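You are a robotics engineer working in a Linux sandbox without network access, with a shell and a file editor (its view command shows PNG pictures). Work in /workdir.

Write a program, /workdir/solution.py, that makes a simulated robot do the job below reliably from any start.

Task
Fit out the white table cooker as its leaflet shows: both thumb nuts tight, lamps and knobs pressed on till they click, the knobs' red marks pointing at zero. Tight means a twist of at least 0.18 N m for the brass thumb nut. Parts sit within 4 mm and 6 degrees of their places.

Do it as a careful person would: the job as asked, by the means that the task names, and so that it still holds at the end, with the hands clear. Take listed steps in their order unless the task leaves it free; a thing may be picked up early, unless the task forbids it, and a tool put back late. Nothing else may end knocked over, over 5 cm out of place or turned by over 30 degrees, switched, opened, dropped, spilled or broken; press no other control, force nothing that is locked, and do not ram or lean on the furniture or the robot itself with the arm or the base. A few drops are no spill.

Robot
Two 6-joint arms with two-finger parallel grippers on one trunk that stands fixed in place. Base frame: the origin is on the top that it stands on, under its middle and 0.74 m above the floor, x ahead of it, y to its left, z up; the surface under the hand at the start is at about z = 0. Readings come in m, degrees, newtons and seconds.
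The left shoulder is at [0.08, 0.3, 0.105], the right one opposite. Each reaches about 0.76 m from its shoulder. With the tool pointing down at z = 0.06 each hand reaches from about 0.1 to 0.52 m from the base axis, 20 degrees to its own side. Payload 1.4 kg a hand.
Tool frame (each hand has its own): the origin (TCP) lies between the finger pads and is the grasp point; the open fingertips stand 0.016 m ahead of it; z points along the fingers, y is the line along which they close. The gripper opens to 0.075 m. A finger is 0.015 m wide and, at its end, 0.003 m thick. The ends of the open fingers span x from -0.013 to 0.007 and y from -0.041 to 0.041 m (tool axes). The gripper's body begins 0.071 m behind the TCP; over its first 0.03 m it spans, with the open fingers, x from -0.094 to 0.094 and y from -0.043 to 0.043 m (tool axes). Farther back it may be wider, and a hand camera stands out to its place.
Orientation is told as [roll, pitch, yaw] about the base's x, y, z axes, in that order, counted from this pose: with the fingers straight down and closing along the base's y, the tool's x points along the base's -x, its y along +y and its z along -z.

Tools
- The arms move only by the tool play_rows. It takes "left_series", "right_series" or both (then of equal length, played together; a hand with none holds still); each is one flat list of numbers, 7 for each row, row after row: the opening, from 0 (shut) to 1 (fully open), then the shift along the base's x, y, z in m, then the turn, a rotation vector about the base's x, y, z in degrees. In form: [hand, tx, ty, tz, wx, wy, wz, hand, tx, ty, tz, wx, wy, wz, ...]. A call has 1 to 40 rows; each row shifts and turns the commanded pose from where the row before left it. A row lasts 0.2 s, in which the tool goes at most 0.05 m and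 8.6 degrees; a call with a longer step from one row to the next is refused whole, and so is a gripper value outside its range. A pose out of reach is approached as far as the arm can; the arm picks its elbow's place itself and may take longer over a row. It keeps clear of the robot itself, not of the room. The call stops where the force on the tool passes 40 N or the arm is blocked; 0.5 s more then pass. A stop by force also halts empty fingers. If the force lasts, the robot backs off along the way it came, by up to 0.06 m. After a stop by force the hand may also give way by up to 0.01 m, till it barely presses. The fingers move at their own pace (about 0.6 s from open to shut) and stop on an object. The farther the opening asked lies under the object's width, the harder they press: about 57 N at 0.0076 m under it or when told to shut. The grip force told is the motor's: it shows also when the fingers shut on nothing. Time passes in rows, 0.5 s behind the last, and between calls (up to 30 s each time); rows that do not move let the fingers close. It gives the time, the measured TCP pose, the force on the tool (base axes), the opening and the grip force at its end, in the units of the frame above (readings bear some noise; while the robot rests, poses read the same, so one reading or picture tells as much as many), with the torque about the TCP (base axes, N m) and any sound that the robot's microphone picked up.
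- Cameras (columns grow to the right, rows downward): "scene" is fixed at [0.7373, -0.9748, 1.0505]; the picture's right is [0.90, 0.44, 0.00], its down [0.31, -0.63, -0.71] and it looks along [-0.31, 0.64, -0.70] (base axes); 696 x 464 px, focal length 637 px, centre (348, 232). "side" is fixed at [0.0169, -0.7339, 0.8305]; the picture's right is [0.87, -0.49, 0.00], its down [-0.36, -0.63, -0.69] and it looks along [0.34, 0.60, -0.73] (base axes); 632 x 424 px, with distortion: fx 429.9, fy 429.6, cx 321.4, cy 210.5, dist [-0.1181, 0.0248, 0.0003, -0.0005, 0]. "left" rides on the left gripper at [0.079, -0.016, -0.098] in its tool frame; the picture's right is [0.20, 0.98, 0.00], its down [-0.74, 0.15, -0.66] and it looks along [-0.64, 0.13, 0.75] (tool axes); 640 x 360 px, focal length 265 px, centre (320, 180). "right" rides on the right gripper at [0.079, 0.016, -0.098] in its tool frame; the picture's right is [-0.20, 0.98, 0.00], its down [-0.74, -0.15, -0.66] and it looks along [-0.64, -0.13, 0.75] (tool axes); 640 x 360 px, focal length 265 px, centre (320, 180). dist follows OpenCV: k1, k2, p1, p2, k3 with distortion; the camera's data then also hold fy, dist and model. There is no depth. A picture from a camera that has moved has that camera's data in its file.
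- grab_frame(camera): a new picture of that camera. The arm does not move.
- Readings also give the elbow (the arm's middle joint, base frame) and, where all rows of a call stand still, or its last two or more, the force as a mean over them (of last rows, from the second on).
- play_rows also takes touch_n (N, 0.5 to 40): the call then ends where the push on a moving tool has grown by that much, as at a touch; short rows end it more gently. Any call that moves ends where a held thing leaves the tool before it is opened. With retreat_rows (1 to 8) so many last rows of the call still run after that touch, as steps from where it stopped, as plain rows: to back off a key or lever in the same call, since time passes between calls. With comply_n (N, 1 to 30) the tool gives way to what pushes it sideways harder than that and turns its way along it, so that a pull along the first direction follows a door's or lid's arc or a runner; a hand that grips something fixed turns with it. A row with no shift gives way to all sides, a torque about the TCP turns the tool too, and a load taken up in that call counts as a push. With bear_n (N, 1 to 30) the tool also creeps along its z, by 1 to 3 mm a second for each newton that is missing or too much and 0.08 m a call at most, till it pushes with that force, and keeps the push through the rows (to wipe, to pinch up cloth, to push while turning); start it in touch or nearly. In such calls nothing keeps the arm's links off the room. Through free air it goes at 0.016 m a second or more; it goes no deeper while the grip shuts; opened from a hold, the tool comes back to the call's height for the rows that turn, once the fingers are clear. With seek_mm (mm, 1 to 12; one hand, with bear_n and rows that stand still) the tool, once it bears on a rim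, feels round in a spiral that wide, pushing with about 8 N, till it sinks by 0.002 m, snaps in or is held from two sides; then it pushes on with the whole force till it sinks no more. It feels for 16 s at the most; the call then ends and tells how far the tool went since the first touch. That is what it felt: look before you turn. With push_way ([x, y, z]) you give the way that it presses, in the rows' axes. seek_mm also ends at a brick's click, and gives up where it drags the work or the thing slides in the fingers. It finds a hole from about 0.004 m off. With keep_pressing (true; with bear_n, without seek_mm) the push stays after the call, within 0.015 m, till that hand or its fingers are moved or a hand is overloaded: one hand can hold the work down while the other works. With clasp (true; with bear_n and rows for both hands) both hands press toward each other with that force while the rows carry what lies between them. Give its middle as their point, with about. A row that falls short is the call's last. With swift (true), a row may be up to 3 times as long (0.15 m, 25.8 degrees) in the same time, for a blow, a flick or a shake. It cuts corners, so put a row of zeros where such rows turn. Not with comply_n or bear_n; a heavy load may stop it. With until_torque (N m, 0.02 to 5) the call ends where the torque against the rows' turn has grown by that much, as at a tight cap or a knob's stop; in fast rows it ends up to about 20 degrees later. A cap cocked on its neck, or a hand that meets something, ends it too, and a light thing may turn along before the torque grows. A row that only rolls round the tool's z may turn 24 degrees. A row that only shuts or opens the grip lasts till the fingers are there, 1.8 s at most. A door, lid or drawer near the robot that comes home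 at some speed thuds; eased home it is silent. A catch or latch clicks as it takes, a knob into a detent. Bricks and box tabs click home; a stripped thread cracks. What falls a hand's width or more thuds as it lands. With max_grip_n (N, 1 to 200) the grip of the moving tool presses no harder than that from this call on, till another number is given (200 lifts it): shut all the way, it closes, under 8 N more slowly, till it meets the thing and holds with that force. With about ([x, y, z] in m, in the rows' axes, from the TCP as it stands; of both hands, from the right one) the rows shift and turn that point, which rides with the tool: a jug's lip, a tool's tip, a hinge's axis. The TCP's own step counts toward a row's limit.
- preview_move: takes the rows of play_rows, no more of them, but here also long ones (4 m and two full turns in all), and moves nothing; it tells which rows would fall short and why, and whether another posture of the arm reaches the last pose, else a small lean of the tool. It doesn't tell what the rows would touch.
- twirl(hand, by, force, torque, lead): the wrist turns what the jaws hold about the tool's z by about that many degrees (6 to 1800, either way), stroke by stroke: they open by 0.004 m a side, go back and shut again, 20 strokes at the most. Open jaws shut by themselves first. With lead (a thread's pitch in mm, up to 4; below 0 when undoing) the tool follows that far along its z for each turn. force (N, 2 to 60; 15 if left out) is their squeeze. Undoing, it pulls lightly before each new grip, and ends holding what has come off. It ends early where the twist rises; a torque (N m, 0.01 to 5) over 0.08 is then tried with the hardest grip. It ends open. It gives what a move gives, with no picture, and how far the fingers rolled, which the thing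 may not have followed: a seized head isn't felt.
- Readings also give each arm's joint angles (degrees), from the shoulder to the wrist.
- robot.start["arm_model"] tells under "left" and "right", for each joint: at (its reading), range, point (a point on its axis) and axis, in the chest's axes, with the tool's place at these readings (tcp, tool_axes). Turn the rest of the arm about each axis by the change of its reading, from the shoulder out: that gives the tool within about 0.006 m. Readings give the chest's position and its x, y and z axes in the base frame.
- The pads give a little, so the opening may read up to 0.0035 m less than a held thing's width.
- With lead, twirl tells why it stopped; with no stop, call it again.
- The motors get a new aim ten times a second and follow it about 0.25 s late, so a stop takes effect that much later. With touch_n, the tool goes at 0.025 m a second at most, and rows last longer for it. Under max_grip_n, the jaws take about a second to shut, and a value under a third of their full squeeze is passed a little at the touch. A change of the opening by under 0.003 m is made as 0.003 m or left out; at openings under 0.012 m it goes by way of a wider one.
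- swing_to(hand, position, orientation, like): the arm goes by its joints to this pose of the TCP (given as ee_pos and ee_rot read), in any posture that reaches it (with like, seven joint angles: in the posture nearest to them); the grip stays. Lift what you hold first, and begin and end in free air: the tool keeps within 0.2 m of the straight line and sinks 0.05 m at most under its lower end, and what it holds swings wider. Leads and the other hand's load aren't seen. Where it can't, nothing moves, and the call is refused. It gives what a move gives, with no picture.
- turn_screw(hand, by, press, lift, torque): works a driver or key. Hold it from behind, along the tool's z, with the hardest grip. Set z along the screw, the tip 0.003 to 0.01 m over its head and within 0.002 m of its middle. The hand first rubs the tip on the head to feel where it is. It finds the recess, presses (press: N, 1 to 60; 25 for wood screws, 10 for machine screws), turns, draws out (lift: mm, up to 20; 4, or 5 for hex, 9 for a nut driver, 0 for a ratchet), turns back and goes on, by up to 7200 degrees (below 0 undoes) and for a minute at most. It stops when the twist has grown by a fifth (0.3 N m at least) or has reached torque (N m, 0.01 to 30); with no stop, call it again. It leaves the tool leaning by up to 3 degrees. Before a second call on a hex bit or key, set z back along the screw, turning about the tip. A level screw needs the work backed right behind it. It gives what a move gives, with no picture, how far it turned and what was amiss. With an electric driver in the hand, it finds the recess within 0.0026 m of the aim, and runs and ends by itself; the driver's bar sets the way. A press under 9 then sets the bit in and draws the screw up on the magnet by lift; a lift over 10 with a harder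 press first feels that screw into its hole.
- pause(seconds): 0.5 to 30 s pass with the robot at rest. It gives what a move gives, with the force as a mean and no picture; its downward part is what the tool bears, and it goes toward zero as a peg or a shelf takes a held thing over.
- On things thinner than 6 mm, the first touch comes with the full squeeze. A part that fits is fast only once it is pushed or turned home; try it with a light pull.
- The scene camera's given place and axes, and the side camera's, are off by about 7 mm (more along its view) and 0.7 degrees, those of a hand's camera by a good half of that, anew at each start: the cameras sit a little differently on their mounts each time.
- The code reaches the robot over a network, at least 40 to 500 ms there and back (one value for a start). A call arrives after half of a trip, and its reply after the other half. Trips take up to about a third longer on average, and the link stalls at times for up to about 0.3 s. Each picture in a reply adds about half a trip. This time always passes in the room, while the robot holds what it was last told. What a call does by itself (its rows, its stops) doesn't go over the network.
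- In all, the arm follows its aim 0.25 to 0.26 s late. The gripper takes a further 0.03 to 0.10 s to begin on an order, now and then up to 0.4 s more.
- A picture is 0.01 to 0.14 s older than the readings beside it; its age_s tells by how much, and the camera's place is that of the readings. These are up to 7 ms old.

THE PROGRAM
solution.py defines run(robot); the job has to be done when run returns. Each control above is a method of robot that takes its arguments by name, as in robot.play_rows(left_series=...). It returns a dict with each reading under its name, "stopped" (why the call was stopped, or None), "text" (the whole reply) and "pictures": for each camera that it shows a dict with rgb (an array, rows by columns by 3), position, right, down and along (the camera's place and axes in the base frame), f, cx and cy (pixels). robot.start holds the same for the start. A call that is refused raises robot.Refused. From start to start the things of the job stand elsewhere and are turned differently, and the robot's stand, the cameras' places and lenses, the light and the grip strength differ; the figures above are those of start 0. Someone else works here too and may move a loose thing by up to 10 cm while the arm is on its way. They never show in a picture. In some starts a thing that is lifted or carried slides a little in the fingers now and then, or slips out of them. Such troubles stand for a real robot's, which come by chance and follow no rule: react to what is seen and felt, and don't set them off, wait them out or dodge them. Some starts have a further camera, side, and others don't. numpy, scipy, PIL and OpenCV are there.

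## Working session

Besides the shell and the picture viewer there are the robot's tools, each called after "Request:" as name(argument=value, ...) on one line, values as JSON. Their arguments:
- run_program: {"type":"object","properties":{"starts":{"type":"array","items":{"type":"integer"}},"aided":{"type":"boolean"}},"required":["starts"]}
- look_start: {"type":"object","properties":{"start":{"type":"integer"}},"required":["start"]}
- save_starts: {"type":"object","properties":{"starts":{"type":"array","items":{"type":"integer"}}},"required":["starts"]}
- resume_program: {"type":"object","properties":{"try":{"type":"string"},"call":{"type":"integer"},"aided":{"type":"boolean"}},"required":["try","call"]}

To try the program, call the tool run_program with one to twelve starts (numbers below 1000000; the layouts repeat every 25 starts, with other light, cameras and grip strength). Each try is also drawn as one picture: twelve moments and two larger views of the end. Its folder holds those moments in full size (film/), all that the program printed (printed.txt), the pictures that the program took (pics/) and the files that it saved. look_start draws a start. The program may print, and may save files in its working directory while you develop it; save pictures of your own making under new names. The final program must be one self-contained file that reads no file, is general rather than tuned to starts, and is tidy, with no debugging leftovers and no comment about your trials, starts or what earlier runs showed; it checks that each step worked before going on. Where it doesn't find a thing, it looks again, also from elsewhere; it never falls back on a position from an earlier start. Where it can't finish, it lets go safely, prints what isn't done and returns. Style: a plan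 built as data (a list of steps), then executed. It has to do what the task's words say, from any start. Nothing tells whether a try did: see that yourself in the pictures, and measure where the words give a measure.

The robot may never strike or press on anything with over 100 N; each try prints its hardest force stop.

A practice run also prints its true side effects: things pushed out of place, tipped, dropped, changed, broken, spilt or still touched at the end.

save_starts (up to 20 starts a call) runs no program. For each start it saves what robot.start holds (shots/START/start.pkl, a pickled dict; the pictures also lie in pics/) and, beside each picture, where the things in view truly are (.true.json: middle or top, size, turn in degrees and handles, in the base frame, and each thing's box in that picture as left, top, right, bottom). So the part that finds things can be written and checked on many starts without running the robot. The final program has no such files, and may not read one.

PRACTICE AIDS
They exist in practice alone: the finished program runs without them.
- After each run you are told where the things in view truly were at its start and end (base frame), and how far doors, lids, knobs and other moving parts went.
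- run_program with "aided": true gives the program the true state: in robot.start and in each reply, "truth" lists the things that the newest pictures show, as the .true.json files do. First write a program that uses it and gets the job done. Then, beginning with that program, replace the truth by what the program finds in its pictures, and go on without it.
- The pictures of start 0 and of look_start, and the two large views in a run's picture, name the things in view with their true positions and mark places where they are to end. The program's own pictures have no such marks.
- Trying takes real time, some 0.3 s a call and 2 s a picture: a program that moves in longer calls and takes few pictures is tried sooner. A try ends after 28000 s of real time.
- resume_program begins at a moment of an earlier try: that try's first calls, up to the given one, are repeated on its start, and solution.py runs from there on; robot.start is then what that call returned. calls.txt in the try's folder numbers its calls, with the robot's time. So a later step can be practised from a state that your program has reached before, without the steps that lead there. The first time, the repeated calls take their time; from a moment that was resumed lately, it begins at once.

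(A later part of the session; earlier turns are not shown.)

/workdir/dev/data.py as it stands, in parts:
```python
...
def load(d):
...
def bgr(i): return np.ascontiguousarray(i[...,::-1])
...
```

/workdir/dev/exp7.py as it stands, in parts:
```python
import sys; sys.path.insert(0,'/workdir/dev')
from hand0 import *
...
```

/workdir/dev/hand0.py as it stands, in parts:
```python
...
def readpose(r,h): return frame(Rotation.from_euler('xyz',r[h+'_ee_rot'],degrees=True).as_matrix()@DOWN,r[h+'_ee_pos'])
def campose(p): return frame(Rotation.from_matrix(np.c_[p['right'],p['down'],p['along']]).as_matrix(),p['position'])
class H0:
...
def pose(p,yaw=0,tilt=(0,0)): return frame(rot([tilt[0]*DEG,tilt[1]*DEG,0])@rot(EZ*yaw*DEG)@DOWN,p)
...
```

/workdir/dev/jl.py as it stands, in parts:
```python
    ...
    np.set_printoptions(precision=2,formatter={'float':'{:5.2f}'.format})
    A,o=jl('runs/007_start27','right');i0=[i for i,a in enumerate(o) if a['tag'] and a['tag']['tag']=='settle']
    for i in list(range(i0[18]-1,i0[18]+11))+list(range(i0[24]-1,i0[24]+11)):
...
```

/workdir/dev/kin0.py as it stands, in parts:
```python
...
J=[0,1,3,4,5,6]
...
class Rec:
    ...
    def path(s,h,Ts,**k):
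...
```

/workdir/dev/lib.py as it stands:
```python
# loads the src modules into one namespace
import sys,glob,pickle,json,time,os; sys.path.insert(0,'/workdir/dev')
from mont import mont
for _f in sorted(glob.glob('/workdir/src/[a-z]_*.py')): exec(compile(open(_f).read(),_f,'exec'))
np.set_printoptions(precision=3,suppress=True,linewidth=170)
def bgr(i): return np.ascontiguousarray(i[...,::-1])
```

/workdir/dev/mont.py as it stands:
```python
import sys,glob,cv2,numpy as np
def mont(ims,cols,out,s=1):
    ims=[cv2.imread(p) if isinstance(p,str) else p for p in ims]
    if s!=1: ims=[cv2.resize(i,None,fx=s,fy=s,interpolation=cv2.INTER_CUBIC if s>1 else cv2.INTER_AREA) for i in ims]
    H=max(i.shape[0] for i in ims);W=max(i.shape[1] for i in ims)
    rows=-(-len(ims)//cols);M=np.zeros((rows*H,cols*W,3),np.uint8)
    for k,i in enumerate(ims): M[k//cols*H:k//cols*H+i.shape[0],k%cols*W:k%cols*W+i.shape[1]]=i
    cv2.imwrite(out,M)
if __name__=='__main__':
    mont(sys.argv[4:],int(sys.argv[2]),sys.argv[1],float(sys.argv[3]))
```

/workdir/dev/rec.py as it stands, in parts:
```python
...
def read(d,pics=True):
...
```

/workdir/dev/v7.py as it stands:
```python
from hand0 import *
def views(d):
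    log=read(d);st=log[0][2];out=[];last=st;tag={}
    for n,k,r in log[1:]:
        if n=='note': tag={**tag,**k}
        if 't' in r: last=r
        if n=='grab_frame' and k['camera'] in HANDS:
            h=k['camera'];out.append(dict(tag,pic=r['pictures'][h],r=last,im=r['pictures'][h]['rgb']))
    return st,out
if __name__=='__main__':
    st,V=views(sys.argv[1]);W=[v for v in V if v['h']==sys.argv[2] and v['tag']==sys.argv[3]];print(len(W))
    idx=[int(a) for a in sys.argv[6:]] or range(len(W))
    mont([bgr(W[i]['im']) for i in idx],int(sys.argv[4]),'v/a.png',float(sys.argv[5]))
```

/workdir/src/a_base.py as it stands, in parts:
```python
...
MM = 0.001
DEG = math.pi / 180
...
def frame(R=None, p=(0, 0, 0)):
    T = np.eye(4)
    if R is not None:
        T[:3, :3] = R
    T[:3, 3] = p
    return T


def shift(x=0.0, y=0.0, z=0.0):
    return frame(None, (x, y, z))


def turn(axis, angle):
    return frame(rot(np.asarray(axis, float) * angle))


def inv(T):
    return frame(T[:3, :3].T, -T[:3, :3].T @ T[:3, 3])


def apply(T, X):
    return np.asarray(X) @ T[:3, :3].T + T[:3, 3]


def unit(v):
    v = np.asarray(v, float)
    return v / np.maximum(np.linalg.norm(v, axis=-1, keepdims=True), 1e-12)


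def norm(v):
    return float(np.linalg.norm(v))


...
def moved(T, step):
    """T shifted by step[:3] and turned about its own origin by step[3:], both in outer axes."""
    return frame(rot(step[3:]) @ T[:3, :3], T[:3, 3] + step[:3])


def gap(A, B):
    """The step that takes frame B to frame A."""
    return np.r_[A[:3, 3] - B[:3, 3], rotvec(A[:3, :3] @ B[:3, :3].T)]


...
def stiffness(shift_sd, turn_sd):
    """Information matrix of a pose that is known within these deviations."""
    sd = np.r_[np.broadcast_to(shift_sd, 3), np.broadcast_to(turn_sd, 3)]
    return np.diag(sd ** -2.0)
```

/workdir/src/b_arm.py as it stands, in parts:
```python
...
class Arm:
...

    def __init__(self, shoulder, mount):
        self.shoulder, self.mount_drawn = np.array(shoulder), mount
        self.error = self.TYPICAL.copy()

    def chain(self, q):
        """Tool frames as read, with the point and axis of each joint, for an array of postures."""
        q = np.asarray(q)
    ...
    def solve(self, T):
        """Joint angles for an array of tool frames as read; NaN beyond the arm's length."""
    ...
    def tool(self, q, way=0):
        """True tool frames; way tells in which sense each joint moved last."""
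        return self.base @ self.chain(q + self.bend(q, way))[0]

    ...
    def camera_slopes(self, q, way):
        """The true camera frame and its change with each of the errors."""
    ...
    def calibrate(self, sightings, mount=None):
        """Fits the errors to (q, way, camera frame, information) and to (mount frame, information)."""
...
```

View /workdir/v/a.png

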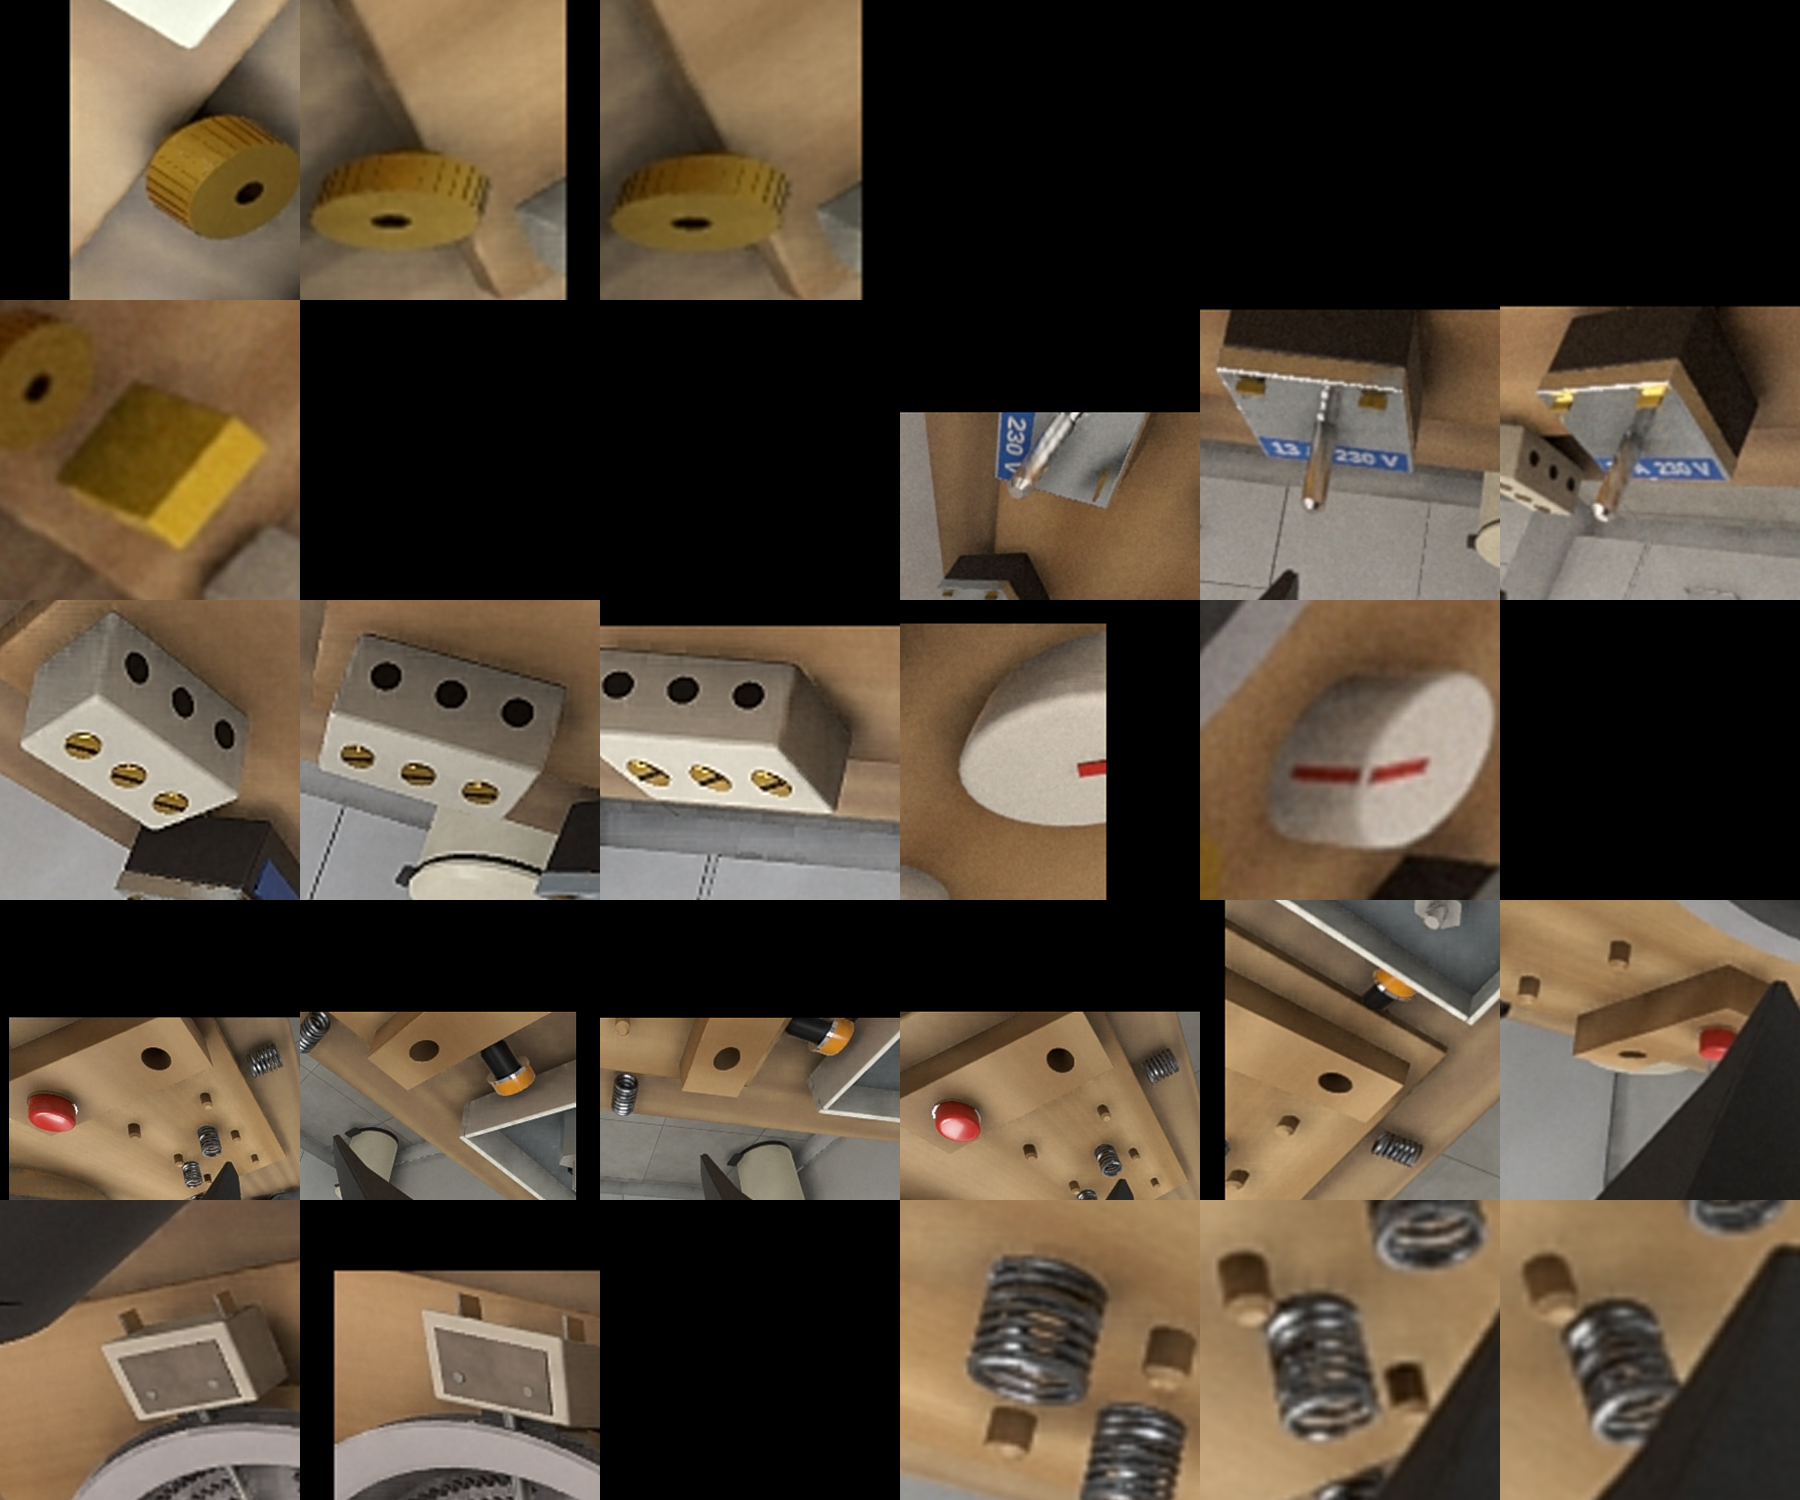

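```bash
cd /workdir; export OMP_NUM_THREADS=1; cat > src/c_shape.py <<'E'


# ------------------------------------------------------------------------------------------------
# Paints, and shapes made of painted convex solids
# ------------------------------------------------------------------------------------------------

# Colour under neutral light, and the relative spread of its brightness and of its tint.
PAINTS = {
    "table": ((140, 106, 72), 0.25, 0.05),
    "board": ((172, 132, 86), 0.25, 0.05),
    "room": ((135, 133, 130), 0.30, 0.05),
    "finger": ((46, 46, 46), 0.30, 0.06),
    "rim": ((205, 203, 196), 0.15, 0.04),
    "wall": ((122, 120, 113), 0.25, 0.05),
    "floor": ((112, 120, 126), 0.15, 0.04),
    "black": ((26, 26, 26), 0.35, 0.08),
    "steel": ((100, 100, 98), 0.35, 0.07),
    "shine": ((150, 150, 148), 0.40, 0.07),
    "spring": ((70, 70, 72), 0.50, 0.10),
    "yellow": ((165, 135, 25), 0.35, 0.07),
    "brass": ((160, 120, 30), 0.35, 0.07),
    "white": ((170, 168, 160), 0.25, 0.04),
    "blue": ((50, 85, 165), 0.30, 0.15),
    "red": ((195, 40, 35), 0.25, 0.12),
    "orange": ((225, 140, 35), 0.20, 0.08),
    "ring": ((165, 165, 170), 0.15, 0.04),
    "coil": ((100, 100, 104), 0.35, 0.05),
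    "panel": ((62, 62, 66), 0.30, 0.06),
}
PAINT = {name: k for k, name in enumerate(PAINTS)}
COLOUR, SHADE, TINT = (np.array(column, float) for column in zip(*PAINTS.values()))


class Solid:
    """A convex solid between two rings of corners, with a paint for its sides and one for its top."""

    def __init__(self, low, high, paint, top=None, smooth=False, step=1.5 * MM):
        self.low, self.high = np.array(low, float), np.array(high, float)
        self.paint, self.top, self.smooth, self.step = paint, top or paint, smooth, step

    def at(self, T):
        return Solid(apply(T, self.low), apply(T, self.high), self.paint, self.top, self.smooth, self.step)


def box(x, y, z, paint, **options):
    """A box from its ranges in millimetres."""
    ring = [(x[0], y[0]), (x[1], y[0]), (x[1], y[1]), (x[0], y[1])]
    low, high = (np.array([(a, b, c) for a, b in ring]) * MM for c in z)
    return Solid(low, high, paint, **options)


def drum(radius, z, paint, centre=(0, 0), taper=0.0, sides=16, **options):
    """An upright cylinder, cone or (with few sides) prism; millimetres."""
    a = np.arange(sides) * 2 * math.pi / sides
    smooth = sides > 8
    grow = 2 / (1 + math.cos(math.pi / sides)) if smooth else 1
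    low, high = (np.c_[centre[0] + r * grow * np.cos(a), centre[1] + r * grow * np.sin(a), np.full(sides, c)] * MM
                 for r, c in zip((radius, radius - taper), z))
    return Solid(low, high, paint, smooth=smooth, **options)


class Shape:
    """Solids with what is needed to cast rays at them and to draw their edges."""

    def __init__(self, solids):
        self.solids = list(solids)
        width = max(len(s.low) for s in self.solids) + 2
        count = len(self.solids)
        self.normal, self.offset = np.zeros((count, width, 3)), np.ones((count, width))
        self.paint = np.zeros((count, width), int)
        self.centre, self.radius = np.zeros((count, 3)), np.zeros(count)
        edges = []
        for i, s in enumerate(self.solids):
            n = len(s.low)
            corners = np.vstack([s.low, s.high])
            centre = self.centre[i] = corners.mean(0)
            self.radius[i] = np.linalg.norm(corners - centre, axis=1).max()
            low2, high2 = np.roll(s.low, -1, 0), np.roll(s.high, -1, 0)
            normals = unit(np.vstack([np.cross(high2 - s.low, s.high - low2),
                                      np.cross(s.low, low2).sum(0), np.cross(s.high, high2).sum(0)]))
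            spots = np.vstack([(s.low + low2 + s.high + high2) / 4, s.low.mean(0), s.high.mean(0)])
            normals *= np.sign(np.sum(normals * (spots - centre), 1))[:, None]
            self.normal[i, :n + 2], self.offset[i, :n + 2] = normals, np.sum(normals * spots, 1)
            self.paint[i, :n + 1], self.paint[i, n + 1] = PAINT[s.paint], PAINT[s.top]
            side = np.arange(n)
            begin, end = np.vstack([s.low, s.high, s.low]), np.vstack([low2, high2, s.high])
            one, two = np.r_[side, side, side], np.r_[side * 0 + n, side * 0 + n + 1, np.roll(side, 1)]
            length = np.linalg.norm(end - begin, axis=1)
            pieces = np.maximum(np.round(length / s.step), length > 0.6 * MM).astype(int)
            pieces[:n] *= length[-1] > 0.3 * MM
            k = np.repeat(np.arange(3 * n), pieces)
            along = (np.arange(len(k)) - np.repeat(np.cumsum(pieces) - pieces, pieces) + 0.5) / pieces[k]
            edges.append(np.c_[begin[k] + along[:, None] * (end - begin)[k], unit(end - begin)[k],
                               normals[one[k]], normals[two[k]], s.smooth & (k >= 2 * n)])
        edges = np.vstack(edges)
        self.points, self.tangents = edges[:, 0:3], edges[:, 3:6]
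        self.face_a, self.face_b, self.smooth = edges[:, 6:9], edges[:, 9:12], edges[:, 12] > 0
        self.corners = np.vstack([np.vstack([s.low, s.high]) for s in self.solids])
        self.middle = (self.corners.min(0) + self.corners.max(0)) / 2
        self.reach = np.linalg.norm(self.corners - self.middle, axis=1).max()

    def cast(self, eye, rays):
        """Distance, paint and normal of what each unit ray hits first; FAR and -1 for a miss."""
        to = self.centre - eye
        reach = rays @ to.T
        ray, solid = np.nonzero((np.sum(to * to, 1) - reach ** 2 < self.radius ** 2) & (reach > -self.radius))
        rate = np.einsum("pkc,pc->pk", self.normal[solid], rays[ray])
        room = (self.offset - self.normal @ eye)[solid]
        t = room / np.where(np.abs(rate) < 1e-12, 1e-12, rate)
        enter = np.where(rate <= -1e-12, t, -np.inf)
        face = enter.argmax(1)
        near = enter[np.arange(len(face)), face]
        hit = np.flatnonzero((near < np.where(rate > -1e-12, t, np.inf).min(1, initial=np.inf)) & (near > 0))
        hit = hit[np.argsort(-near[hit])]
        depth, paint, normal = np.full(len(rays), FAR), np.full(len(rays), -1), np.zeros((len(rays), 3))
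        depth[ray[hit]] = near[hit]
        paint[ray[hit]] = self.paint[solid[hit], face[hit]]
        normal[ray[hit]] = self.normal[solid[hit], face[hit]]
        return depth, paint, normal

    def outline(self, eye, keep=True):
        """Edge samples that show from the eye: indices, outward directions, paints inside and outside."""
        sight = self.points - eye
        a, b = np.sum(sight * self.face_a, 1) < 0, np.sum(sight * self.face_b, 1) < 0
        k = np.flatnonzero(((a != b) | (a & b & ~self.smooth)) & keep)
        distance = np.linalg.norm(sight[k], axis=1)
        rays = sight[k] / distance[:, None]
        cross = np.cross(rays, self.tangents[k])
        steep = np.linalg.norm(cross, axis=1) > 0.25
        cross = unit(cross)
        cross *= np.where(np.sum(cross * (self.face_a[k] + self.face_b[k]), 1) < 0, -1, 1)[:, None]
        both = self.cast(eye, unit(np.vstack([rays - 0.0015 * cross, rays + 0.0015 * cross])))
        (d1, d2), (p1, p2), (n1, n2) = (np.split(column, 2) for column in both)
        own = np.abs(np.minimum(d1, d2) - distance) < 2 * MM
        real = (p1 != p2) | (np.sum(n1 * n2, 1) < 0.8) | (np.abs(d1 - d2) > 3 * MM)
        good = own & real & steep & (p1 >= 0)
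        return k[good], cross[good], p1[good], p2[good]
E
sed -i 's/^HANDS = .*/&\nFAR = 9.0/' src/a_base.py
cat > src/e_vision.py <<'E'


# ------------------------------------------------------------------------------------------------
# Pictures, and fitting shapes to their edges
# ------------------------------------------------------------------------------------------------

def contrast_table():
    """For each pair of paints: the colour direction that tells them apart, the step along it, its certainty."""
    spread = [np.outer(c, c) * shade ** 2 + np.eye(3) * ((tint * c.mean()) ** 2 + 16)
              for c, shade, tint in zip(COLOUR, SHADE, TINT + 0.04)]
    count = len(COLOUR)
    direction, step, sure = np.zeros((count, count, 3)), np.zeros((count, count)), np.zeros((count, count))
    for a, b in itertools.product(range(count), repeat=2):
        change = COLOUR[b] - COLOUR[a]
        best = np.linalg.solve(spread[a] + spread[b], change)
        sure[a, b] = math.sqrt(best @ change)
        direction[a, b] = unit(best if sure[a, b] > 1 else np.ones(3))
        step[a, b] = direction[a, b] @ change if sure[a, b] > 1 else 45
    return direction, step, sure


DIRECTION, STEP, SURE = contrast_table()


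def camera_frame(picture):
    axes = Rotation.from_matrix(np.c_[picture["right"], picture["down"], picture["along"]])
    return frame(axes.as_matrix(), picture["position"])


class View:
    """A hand camera's picture with the posture in which it was taken."""

    def __init__(self, arm, picture, way, width):
        self.arm, self.way, self.width = arm, way.copy(), width
        self.q = arm.solve(camera_frame(picture) @ inv(arm.mount_drawn))
        self.image = cv2.GaussianBlur(np.ascontiguousarray(picture["rgb"], np.uint8), (0, 0), 0.6)
        self.size = np.array(self.image.shape[1::-1])
        self.focal, self.centre = picture["f"], np.array([picture["cx"], picture["cy"]]) - 0.5
        self.refresh()

    def refresh(self):
        """Takes over the arm's present calibration and masks the gripper."""
        self.tool = self.arm.tool(self.q, self.way)
        self.frame = self.tool @ self.arm.mount
        self.eye = self.frame[:3, 3]
        mask = np.zeros(self.image.shape[:2], np.uint8)
        for solid in gripper_solids(self.arm.side, self.width):
            corners = self.project(apply(self.tool, np.vstack([solid.low, solid.high])))
            cv2.fillConvexPoly(mask, cv2.convexHull(np.round(corners).clip(-3000, 3000).astype(np.int32)), 1)
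        self.gripper = mask > 0
        self.blocked = cv2.dilate(mask, np.ones((7, 7), np.uint8)) > 0

    def project(self, X):
        local = (X - self.eye) @ self.frame[:3, :3]
        return local[..., :2] / np.maximum(local[..., 2:], 0.005) * self.focal + self.centre

    def rays(self, uv):
        return unit(np.concatenate([(uv - self.centre) / self.focal, uv[..., :1] * 0 + 1], -1) @ self.frame[:3, :3].T)

    def inside(self, uv, border=3):
        return np.all((uv >= border) & (uv < self.size - 1 - border), -1)

    def shows(self, uv, border=3):
        """Which places lie in the picture and clear of the gripper."""
        at = np.round(uv).clip(0, self.size - 1).astype(int)
        return self.inside(uv, border) & ~self.blocked[at[..., 1], at[..., 0]]

    def colours(self, uv):
        flat = uv.reshape(-1, 2).astype(np.float32)
        padded = np.resize(flat, (len(flat) // 1024 + 1, 1024, 2))
        found = cv2.remap(self.image, padded, None, cv2.INTER_LINEAR, borderMode=cv2.BORDER_REPLICATE)
        return found.reshape(-1, 3)[:len(flat)].reshape(uv.shape[:-1] + (3,)) * self.arm.white


def bare_table(eye, rays):
    """Stands in for the surroundings where nothing is known of them."""
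    return np.full(len(rays), FAR), np.full(len(rays), PAINT["table"])


class Edges:
    """The edge samples of a shape in one view, each matched with the picture's nearest fitting edge."""

    def __init__(self, view, shape, T, around=bare_table, masked=True):
        self.view = view
        uv = view.project(apply(T, shape.points))
        k, cross, inner, outer = shape.outline(apply(inv(T), view.eye), view.shows(uv) if masked else view.inside(uv))
        X = apply(T, shape.points[k])
        cross = cross @ T[:3, :3].T
        distance = np.linalg.norm(X - view.eye, axis=1)
        depth, paint = around(view.eye, unit(X - view.eye + cross * 0.7 * MM))
        outer = np.where(outer < 0, paint, outer)
        weight = np.where(SURE[inner, outer] > 1, 1.0, np.where(SHADE[inner] < 0.36, 0.4, 0.0))
        weight[(inner == outer) & (inner == PAINT["finger"])] = 0
        use = (depth > distance - 2.5 * MM) & (weight > 0)
        self.index, self.inner, self.outer, self.trust = k[use], inner[use], outer[use], weight[use]
        self.points, self.tangents, self.cross = shape.points[self.index], shape.tangents[self.index], cross[use]

    def match(self, T, reach):
        """Searches up to reach pixels across each sample."""
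        view, X = self.view, apply(T, self.points)
        uv = view.project(X)
        along = unit(view.project(X + self.tangents @ T[:3, :3].T * 1e-4) - uv)
        normal = along[:, ::-1] * [-1, 1]
        normal *= np.sign(np.sum(normal * (view.project(X + self.cross * 1e-4) - uv), 1))[:, None]
        offsets = np.arange(-reach - 1, reach + 1.01, 0.5)
        line = uv[:, None] + offsets[:, None] * normal[:, None]
        profile = view.colours(line + np.array([-1.0, 0, 1])[:, None, None, None] * along[:, None]).mean(0)
        profile = np.einsum("nsc,nc->ns", profile, DIRECTION[self.inner, self.outer])
        slope = profile[:, 2:] - profile[:, :-2]
        slope = np.where(SURE[self.inner, self.outer][:, None] > 1, slope, np.abs(slope))
        enough = np.clip(0.13 * STEP[self.inner, self.outer], 4, 20)[:, None]
        before, here, after = slope[:, :-2], slope[:, 1:-1], slope[:, 2:]
        offsets = offsets[2:-2]
        merit = np.where((here >= before) & (here > after), np.minimum(here, enough + 0.3 * here), 0)
        j = (merit * np.exp(-0.5 * (offsets / reach) ** 2)).argmax(1)
        i = np.arange(len(j))
        a, b, c = before[i, j], here[i, j], after[i, j]
        offset = offsets[j] + (0.25 * (a - c) / np.minimum(a - 2 * b + c, -1e-6)).clip(-0.5, 0.5)
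        self.normal, self.target = normal, uv + offset[:, None] * normal
        self.weight = self.trust * np.clip(merit[i, j] / enough[:, 0], 0, 1) ** 2

    def misfit(self, T):
        """Pixels between samples and their matches, and their change with a step of the pose."""
        view, X = self.view, apply(T, self.points)
        uv = view.project(X)
        depth = (X - view.eye) @ view.frame[:3, 2]
        pull = np.c_[self.normal * view.focal, -np.sum(self.normal * (uv - view.centre), 1)]
        pull = pull @ view.frame[:3, :3].T / depth[:, None]
        return np.sum((uv - self.target) * self.normal, 1), np.c_[pull, np.cross(X - T[:3, 3], pull)]


class Fit:
    """A shape's pose fitted to views; support is the share of its edges that the pictures bear out."""

    def __init__(self, shape, T, views, firmness, reaches, around=bare_table, prior=None, masked=True):
        prior = T if prior is None else prior
        drawn_at = None
        for reach in reaches:
            if drawn_at is None or np.any(np.abs(gap(T, drawn_at)) > np.repeat([1.5 * MM, 3 * DEG], 3)):
                self.edges = [Edges(view, shape, T, around, masked) for view in views]
                self.edges, drawn_at = [e for e in self.edges if len(e.points) > 3], T
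            for e in self.edges:
                e.match(T, reach)
            for _ in range(3):
                H, g = np.zeros((6, 6)), np.zeros(6)
                for e in self.edges:
                    misfit, slopes = e.misfit(T)
                    weight = e.weight / (1 + (misfit / max(reach / 3, 0.8)) ** 2) ** 2 / max(1, reach / 3) ** 2
                    H += slopes.T @ (slopes * weight[:, None])
                    g += slopes.T @ (weight * misfit)
                T = moved(T, -np.linalg.solve(H + firmness, g + firmness @ gap(T, prior)))
        self.pose, self.information = T, H
        self.count = sum(e.trust.sum() for e in self.edges)
        borne = sum(np.sum(e.weight * np.exp(-0.5 * e.misfit(T)[0] ** 2)) for e in self.edges)
        self.support = borne / (self.count + 1e-9)
E
python3 - <<'E'
import re
p='/workdir/src/b_arm.py';s=open(p).read()
s=s.replace('''    def __init__(self, shoulder, mount):
        self.shoulder, self.mount_drawn = np.array(shoulder), mount
        self.error = self.TYPICAL.copy()
''','''    def __init__(self, shoulder, mount):
        self.shoulder, self.mount_drawn = np.array(shoulder), mount
        self.side = np.sign(self.shoulder[1])
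        self.error, self.doubt = self.TYPICAL.copy(), np.diag(self.SPREAD ** 2)
        self.white = np.ones(3, np.float32)
''');open(p,'w').write(s)
E
cat > /tmp/a.py <<'E'
import sys; sys.path.insert(0,'/workdir/dev')
from v7 import *
# rough triangulation of finger corners from the zoomed picture (right camera, start 27): rays cut with y planes
st,V=views('runs/007_start27');H=H0(type('r',(),{'start':st}),'right');M=H.arm.mount_drawn
def cut(u,v,y=None,x=None):
    d=M[:3,:3]@[(u/3.5+110-320)/264.7,(v/3.5+110-180)/264.7,1];t=(y*MM-M[1,3])/d[1] if y is not None else (x*MM-M[0,3])/d[0]
    return ((M[:3,3]+t*d)/MM).round(1)
for p in[(497,153),(522,205),(535,300),(555,638),(330,565),(275,662)]: print('L',p,cut(*p,y=-37.5))
for p in[(1000,62),(997,140),(1120,705),(1212,465),(1265,545),(1225,705)]: print('R',p,cut(*p,y=37.5))
E
python3 /tmp/a.py
```

```text
L (497, 153) [  3.5 -37.5  21.1]
L (522, 205) [ -7.4 -37.5  21.5]
L (535, 300) [-18.8 -37.5  10.7]
L (555, 638) [-47.8 -37.5 -31.9]
L (330, 565) [  7.9 -37.5 -51.5]
L (275, 662) [ 10.4 -37.5 -61.8]
R (1000, 62) [10.9 37.5 10.1]
R (997, 140) [-4.1 37.5 13.4]
R (1120, 705) [-40.9  37.5 -50.7]
R (1212, 465) [ 19.   37.5 -58.9]
R (1265, 545) [ 21.4  37.5 -66.5]
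R (1225, 705) [  0.4  37.5 -67.6]
```

```bash
cd /workdir; export OMP_NUM_THREADS=1; cat > src/d_models.py <<'E'


# ------------------------------------------------------------------------------------------------
# The things, in millimetres
# ------------------------------------------------------------------------------------------------

# Cross-sections of a finger from the tip back: z, camera side, far side, thickness at each of the two.
FINGER = np.array([[16, 6, -7, 3, 3], [0, 8, -17, 7, 4], [-20, 10, -27, 14, 6], [-40, 12, -41, 22, 8],
                   [-56, 14, -62, 28, 10], [-68, 15, -94, 30, 12]], float)


def gripper_solids(side, width):
    """The fingers and what the hand's own camera sees of the body, in the tool frame."""
    half = width / 2 / MM
    solids = [box((-60, 22), (-48, 48), (-92, -66), "finger", step=FAR)]
    for s in (1, -1):
        rings = [np.array([(back, s * half, z), (front, s * half, z), (front, s * (half + thick), z),
                           (back, s * (half + thin), z)]) * MM for z, front, back, thick, thin in FINGER]
        solids += [Solid(a, b, "finger") for a, b in zip(rings, rings[1:])]
        solids.append(box((-60, 17), sorted((s * (half - 40), s * (half + 31))), (-76, -62), "finger", step=FAR))
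    return solids


REGULATOR_AT, CAPACITOR_AT, TERMINAL_AT, ELEMENT_AT, STUD_AT = (106, 98), (66, 0), (-112, 0), (-14, 98), (106, 166)
PEGS_AT = [(ELEMENT_AT[0] + 52 * math.cos(a * DEG), s * ELEMENT_AT[1] + 52 * math.sin(a * DEG))
           for s in (1, -1) for a in (120, 240, 0)]


def pan_solids():
    solids = [box((-142, 142), (-202, 202), (0, 3), "floor", step=FAR)]
    pockets = [(CAPACITOR_AT, 8.5, 14, 8.4), (TERMINAL_AT, 12, 22, 10.3)]
    for s in (1, -1):
        solids += [box(sorted((s * 143, s * 140)), (-203, 203), (0, 24), "wall", top="rim", step=5 * MM),
                   box((-143, 143), sorted((s * 203, s * 200)), (0, 24), "wall", top="rim", step=5 * MM),
                   drum(8, (3, 39.5), "steel", (STUD_AT[0], s * STUD_AT[1]), sides=6, top="shine"),
                   drum(3, (39.5, 53), "shine", (STUD_AT[0], s * STUD_AT[1]), sides=10)]
        solids += [drum(3, (3, 37), "steel", (-110.4, s * ELEMENT_AT[1] + y), sides=10, top="shine")
                   for y in (-23.5, 23.5)]
        for angle in (45, 135, 225, 315):
            place = shift(ELEMENT_AT[0] * MM, s * ELEMENT_AT[1] * MM) @ turn(EZ, angle * DEG)
            stem, flare = box((83.5, 85), (-6, 6), (3, 27.5), "steel"), box((88.5, 90), (-6, 6), (0, 33), "steel")
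            solids += [stem.at(place), Solid(stem.high, flare.high, "shine").at(place)]
        pockets.append(((REGULATOR_AT[0], s * REGULATOR_AT[1]), 18, 22, 10.4))
    for ((x, y), wide, long, mouth), s in itertools.product(pockets, (1, -1)):
        solids.append(box((x - wide - 2.6, x + wide + 2.6), sorted((y + s * long, y + s * (long + 2.6))), (3, 9),
                          "black", step=2.1 * MM))
        solids += [box(sorted((x + r * wide, x + r * (wide + 2.6))), sorted((y + s * mouth, y + s * (long + 2.6))),
                       (3, 9), "black", step=2.1 * MM) for r in (1, -1)]
    return solids + [drum(3.5, (3, 13.5), "steel", at, sides=10, top="shine") for at in PEGS_AT]
E
cat >> src/e_vision.py <<'E'


def sighting(view, shape, T, doubt, reaches):
    """Where the camera truly was, told by a shape at the known pose T, as calibrate() takes it."""
    lever = np.eye(6)
    lever[:3, 3:] = np.cross(np.eye(3), T[:3, 3] - view.eye).T
    back = np.linalg.inv(lever)
    fit = Fit(shape, T, [view], back.T @ np.linalg.inv(doubt) @ back, reaches)
    return (view.q, view.way, T @ inv(fit.pose) @ view.frame, lever.T @ fit.information @ lever / 0.8 ** 2), fit
E
cat > dev/cal.py <<'E'
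from v7 import *
import data
def pantrue(s): return data.pantrue(s%25)
def loadviews(d):
    if '006_' in d:
        st,kin,V0=data.load(d);log=pickle.load(open(d+'/log.pkl','rb'));V=[]
        for v in V0:
            h=v['h'];w=np.sign(v['q']-v['qprev'])*([-1,1,1,1,1,1] if h=='left' else [1,1,1,1,-1,-1])
            k=sum(u['h']==h for u in V);V.append(dict(h=h,pic=log[v['i']][2]['pictures'][h],r=v['r'],way=w,tag='parts' if k<7 else 'pan'))
    else: st,V=views(d)
    out={}
    for h in HANDS:
        A=H0(type('r',(),{'start':st}),h).arm;out[h]=[]
        for v in V:
            if v['h']==h: w=View(A,v['pic'],v['way'],v['r'][h+'_grip_width']);w.tag=v['tag'];out[h].append(w)
    return out
def draw(view,items,s=2,col=(0,255,0),im=None):
    if im is None: im=cv2.resize(bgr((view.image*view.arm.white).clip(0,255).astype(np.uint8)),None,fx=s,fy=s,interpolation=cv2.INTER_CUBIC)
    for sh,T in items:
        k=sh.outline(apply(inv(T),view.eye))[0];X=apply(T,sh.points[k]);X=X[(X-view.eye)@view.frame[:3,2]>.02]
        for u in (view.project(X)+.5)*s-.5:
            if 0<=u[0]<im.shape[1]-1 and 0<=u[1]<im.shape[0]-1: im[int(u[1]+.5),int(u[0]+.5)]=col
    return im
PAN=Shape(pan_solids())
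def calib(W,P,verbose=False):
    A=W[0].arm;S={}
    A.white=(46/np.mean([np.median(w.image[cv2.erode(w.gripper.astype(np.uint8),np.ones((25,25)))>0],0) for w in W],0)).astype(np.float32);A.white/=A.white.mean()
    order=sorted(W,key=lambda w:w.tag!='pan')
    for rnd in range(2):
        for i,w in enumerate(order):
            w.refresh();J=A.camera_slopes(w.q,w.way)[1];D=J@A.doubt@J.T+np.linalg.inv(stiffness(.5*MM,.15*DEG))
            sd=math.sqrt(np.trace(D[:3,:3]))/.15*265+math.sqrt(np.trace(D[3:,3:]))*265
            s,f=sighting(w,PAN,P,D,[r for r in(20,16,12,8,5,3,2,2) if r<max(sd*1.5,3.5)])
            if verbose: print(rnd,w.tag,round(sd,1),round(f.count),round(f.support,2),gap(s[2],w.frame)/([MM]*3+[DEG]*3))
            if f.count>60 and f.support>.3:
                S[i]=s
                if rnd==0 and i<10: A.calibrate(S.values())
        A.calibrate(S.values())
    for w in W: w.refresh()
    A.S=list(S.values())
RUNS=[f'runs/007_start{s}' for s in(27,37,39)]+[f'runs/006_start{s}' for s in(0,1,3,5,8,11)]
if __name__=='__main__':
    ALL={}
    for d in RUNS:
        s=int(d.split('start')[1]);V=loadviews(d);ALL[s]=V
        for h in HANDS:
            t=time.time();calib(V[h],pantrue(s),s==27 and h=='left');A=V[h][0].arm
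            print(s,h,len(A.S),'%.1fs'%(time.time()-t),A.white,A.error[24:27]/MM,np.sqrt(np.diag(A.doubt))[24:27]/MM,A.error[6:12]/DEG)
    pickle.dump(ALL,open('/tmp/ALL.pkl','wb'))
E
python3 dev/cal.py | awk 'NR<22 || NR>100'
```

```text
0 pan 127.0 698 0.85 [ -5.0381  -6.7604 -10.8794  -0.1877  -1.7559   1.6622]
0 pan 27.8 410 0.88 [-6.9819  7.9598 -1.3798 -0.8215 -0.2918 -0.2056]
0 pan 16.1 411 0.89 [-1.9161  2.0556 -0.6223  0.203  -0.0736 -0.0502]
0 pan 7.2 493 0.84 [-0.6953 -0.0386  0.2733  0.3621 -0.1359  0.0072]
0 pan 4.7 743 0.86 [ 0.2019 -0.4059 -0.7955  0.2216  0.2991  0.1319]
0 pan 3.1 473 0.87 [-0.1759 -0.3431 -0.0204 -0.0802  0.0652  0.0375]
0 pan 3.0 796 0.85 [-0.3338  0.2478 -0.2182  0.1037  0.1068  0.0209]
0 pan 3.0 506 0.87 [ 0.0744  0.1516 -0.1312  0.0983 -0.057  -0.0238]
0 finger 2.8 888 0.86 [ 0.2849 -0.2152  0.297  -0.0673 -0.0943 -0.0215]
0 finger 2.8 879 0.87 [ 0.0694 -0.0046  0.0398  0.0125 -0.0053  0.0222]
0 finger 2.8 937 0.87 [ 0.0169  0.0477  0.091   0.0183  0.0082 -0.028 ]
0 finger 2.8 864 0.87 [-0.0025  0.0125  0.0523 -0.0168  0.0499 -0.0096]
0 finger 2.8 834 0.86 [-0.3107 -0.0678  0.1579  0.0326  0.0284 -0.0996]
0 finger 2.8 845 0.86 [-0.1675  0.0082 -0.0335 -0.0177  0.0736 -0.0449]
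0 finger 2.8 480 0.9 [ 0.4174 -0.4054 -0.5273 -0.2018 -0.1621  0.0761]
0 finger 2.8 437 0.92 [ 0.3739 -0.4346 -0.4423 -0.1832 -0.1723  0.0955]
0 finger 2.8 360 0.91 [ 0.3706 -0.4511 -0.4572 -0.1704 -0.173   0.0933]
0 finger 2.8 312 0.88 [ 0.4639 -0.5163 -0.3739 -0.1566 -0.1408  0.0939]
0 panel 2.8 354 0.86 [ 0.1048 -0.0659  0.0029 -0.2513 -0.0725  0.1095]
0 panel 2.8 226 0.79 [ 0.2095 -0.6956  0.0743 -0.2068 -0.0131  0.0869]
0 panel 2.8 83 0.88 [ 0.6827 -0.045  -0.0586 -0.0263 -0.2141  0.0378]
```

```bash
cd /workdir; export OMP_NUM_THREADS=1; cat > dev/fing.py <<'E'
from cal import *
import lib
ALL=pickle.load(open('/tmp/ALL.pkl','rb'))
for s,V in ALL.items():
    for h in HANDS: A=V[h][0].arm;print(s,h,len(A.S),A.white,A.error[24:27]/MM,np.sqrt(np.diag(A.doubt))[24:27]/MM)
W=[]
for s,V in ALL.items():
    for h in HANDS: W+=[(s,h,w) for w in V[h] if w.tag=='finger'] or [(s,h,w) for w in V[h][7:11]]
keys=sorted({(s,h) for s,h,w in W});dm={k:np.zeros(6) for k in keys}
F=lib.FINGER
def shp(w): return Shape(gripper_solids(w.arm.side,w.width))
def toolof(k,w): return w.frame@inv(moved(w.arm.mount,dm[k]))
free=[(i,j) for i in range(6) for j in range(1,5)]+[(0,0)];F0=F.copy()
for it,reach in enumerate((16,12,8,6,4,3,3,2,2)):
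    n=len(free);H=np.zeros((n+6*len(keys),)*2);g=np.zeros(len(H));tot=0;cnt=0;cache={}
    for s,h,w in W:
        k=(s,h);T=toolof(k,w);key=round(w.width,3)
        if key not in cache:
            sh=shp(w);D=[]
            for i,j in free:
                F[i,j]+=1e-4;p=shp(w).points;F[i,j]-=1e-4;D.append((p-sh.points)/1e-4 if len(p)==len(sh.points) else sh.points*0)
            cache[key]=sh,np.array(D)
        sh,D=cache[key];e=Edges(w,sh,T,masked=False);e.match(T,reach);r,J=e.misfit(T)
        wt=e.weight/(1+(r/max(reach/3,.8))**2)**2/max(1,reach/3)**2*(e.points[:,2]>-.058)*.3
        Jp=np.einsum('pnc,nc->np',D[:,e.index]@T[:3,:3].T,J[:,:3])
        Jm=np.array([J@gap(w.frame@inv(moved(w.arm.mount,dm[k]+d*1e-6)),T)/1e-6 for d in np.eye(6)]).T
        idx=np.r_[:n,n+6*keys.index(k):n+6*keys.index(k)+6];JJ=np.c_[Jp,Jm]
        H[np.ix_(idx,idx)]+=JJ.T@(JJ*wt[:,None]);g[idx]+=JJ.T@(wt*r);tot+=np.sum(e.weight*np.exp(-.5*r**2));cnt+=len(r)
    H[:n,:n]+=np.eye(n)/4**2;g[:n]+=np.array([F[a]-F0[a] for a in free])/4**2
    for i,k in enumerate(keys):
        I=np.linalg.inv(ALL[k[0]][k[1]][0].arm.doubt[24:,24:]);sl=slice(n+6*i,n+6*i+6);H[sl,sl]+=I;g[sl]+=I@dm[k]
    x=-np.linalg.solve(H,g)
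    for a,v in zip(free,x): F[a]+=v
    for i,k in enumerate(keys): dm[k]+=x[n+6*i:n+6*i+6]
    print(reach,tot/cnt)
print(F.round(1).tolist());print(np.sqrt(np.diag(np.linalg.inv(H)))[:n].round(1))
for k in keys: print(k,dm[k]/([MM]*3+[DEG]*3))
ims=[draw(w,[(shp(w),toolof((s,h),w))],3)[330:,330:1600] for s,h,w in (W[9],W[16])]
mont(ims,1,'v/a.png')
E
python3 dev/fing.py
```

```text
27 left 32 [0.9077 0.9983 1.0939] [-4.3847  4.3513  5.9154] [0.0855 0.7023 0.1038]
27 right 34 [0.9163 1.0008 1.0829] [ 0.7685 -0.9477 -3.7106] [0.1005 0.7306 0.1114]
37 left 32 [0.9686 1.0068 1.0246] [-1.9516  4.048   0.9986] [0.0871 0.7146 0.1035]
37 right 34 [1.0018 1.0012 0.997 ] [-0.5113 -0.6749  1.6928] [0.1041 0.7237 0.1291]
39 left 5 [1.0101 0.9865 1.0034] [  7.4429 -12.8452  -1.7018] [0.3177 0.7905 0.7448]
39 right 34 [0.954  0.9929 1.0531] [-4.9201  0.9827  5.1365] [0.1113 0.7012 0.1194]
0 left 21 [0.9665 0.9967 1.0367] [ 3.3067  4.8764 -7.5045] [0.0889 0.7487 0.1807]
0 right 21 [0.9214 1.0074 1.0711] [ 0.661   4.1336 -2.6049] [0.1342 0.735  0.1705]
1 left 21 [0.9674 0.9979 1.0347] [ 1.4327 -0.4001  2.6639] [0.1119 0.7325 0.1941]
1 right 19 [1.0115 0.9893 0.9992] [ 6.0915 -1.204   0.6886] [0.1045 0.7624 0.1632]
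3 left 20 [0.9807 0.9949 1.0244] [-0.5885  1.8475 -2.1911] [0.108  0.7271 0.2296]
3 right 7 [0.992  1.0037 1.0043] [-2.593  -5.6693  8.4539] [0.2709 0.7564 0.9805]
5 left 20 [0.9578 0.9994 1.0428] [ 6.6301 -0.3962 -1.7708] [0.1123 0.77   0.201 ]
5 right 21 [0.9605 0.9983 1.0413] [12.5547  3.7703 -3.7317] [0.1262 0.7969 0.1852]
8 left 20 [0.9876 1.0047 1.0078] [ 0.4979  2.9136 -3.4571] [0.0959 0.7308 0.2337]
8 right 21 [0.9724 0.9961 1.0316] [ 0.5491  3.0936 -4.5032] [0.1281 0.7314 0.1971]
11 left 20 [1.0397 0.999  0.9613] [ 0.0746 -1.8589 -0.3755] [0.1174 0.7286 0.1573]
11 right 21 [0.9533 1.0075 1.0393] [ 0.9793  1.7041 -5.1938] [0.1278 0.7364 0.2032]
16 0.02622769271339148
12 0.03406432197322961
8 0.03570687190614893
6 0.03525409867944582
4 0.03661428284745277
3 0.036651409473898985
3 0.0370666225899737
2 0.03736876279686735
2 0.038097066105732304
[[14.2, 6.5, -4.6, 2.8, 3.0], [0.0, 4.1, -16.5, 6.5, 4.0], [-20.0, 8.6, -30.5, 14.2, 6.0], [-40.0, 11.7, -44.1, 21.7, 8.0], [-56.0, 13.5, -62.0, 28.0, 10.0], [-68.0, 15.0, -94.0, 30.0, 12.0]]
[0.6 1.1 0.9 4.  1.1 0.5 1.3 4.  0.6 0.5 0.9 4.  0.8 1.6 1.  4.  0.5 4.  0.6 4.  4.  4.  4.  4.  0.6]
(0, 'left') [-0.0075 -0.0968  0.0313  0.0001  0.0011 -0.0438]
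(0, 'right') [ 0.0349 -0.2219 -0.0244 -0.0009 -0.0008 -0.0999]
(1, 'left') [ 0.0556  0.3985 -0.0133  0.0011 -0.0009  0.1815]
(1, 'right') [ 0.0116 -0.1038 -0.0096 -0.0003 -0.0002 -0.0454]
(3, 'left') [ 0.0037  0.0357 -0.0296  0.0008 -0.0008  0.0146]
(3, 'right') [ 0.0232  0.0274  0.1604  0.0009 -0.0004  0.0048]
(5, 'left') [0.0155 0.133  0.0039 0.0008 0.0003 0.0569]
(5, 'right') [-0.0034  0.0283  0.0129 -0.0002  0.0003  0.0126]
(8, 'left') [-0.0183 -0.1664 -0.0146 -0.0006 -0.0002 -0.0754]
(8, 'right') [ 0.004  -0.0304 -0.011  -0.0002 -0.0003 -0.0137]
(11, 'left') [-0.0596 -0.4041  0.0145 -0.0023  0.0014 -0.1826]
(11, 'right') [ 0.0369 -0.2395  0.0272 -0.0001  0.0006 -0.1101]
(27, 'left') [ 0.0003  0.0073 -0.0016 -0.      0.      0.0036]
(27, 'right') [-0.0002  0.0031  0.0004  0.     -0.      0.0014]
(37, 'left') [ 0.0054  0.0523 -0.0029  0.     -0.0001  0.0249]
(37, 'right') [ 0.0029 -0.024  -0.0004 -0.0001 -0.     -0.011 ]
(39, 'left') [-0.0113  0.0139 -0.05   -0.0001  0.0001  0.007 ]
(39, 'right') [-0.0007  0.0021 -0.0013 -0.      0.      0.0012]
```

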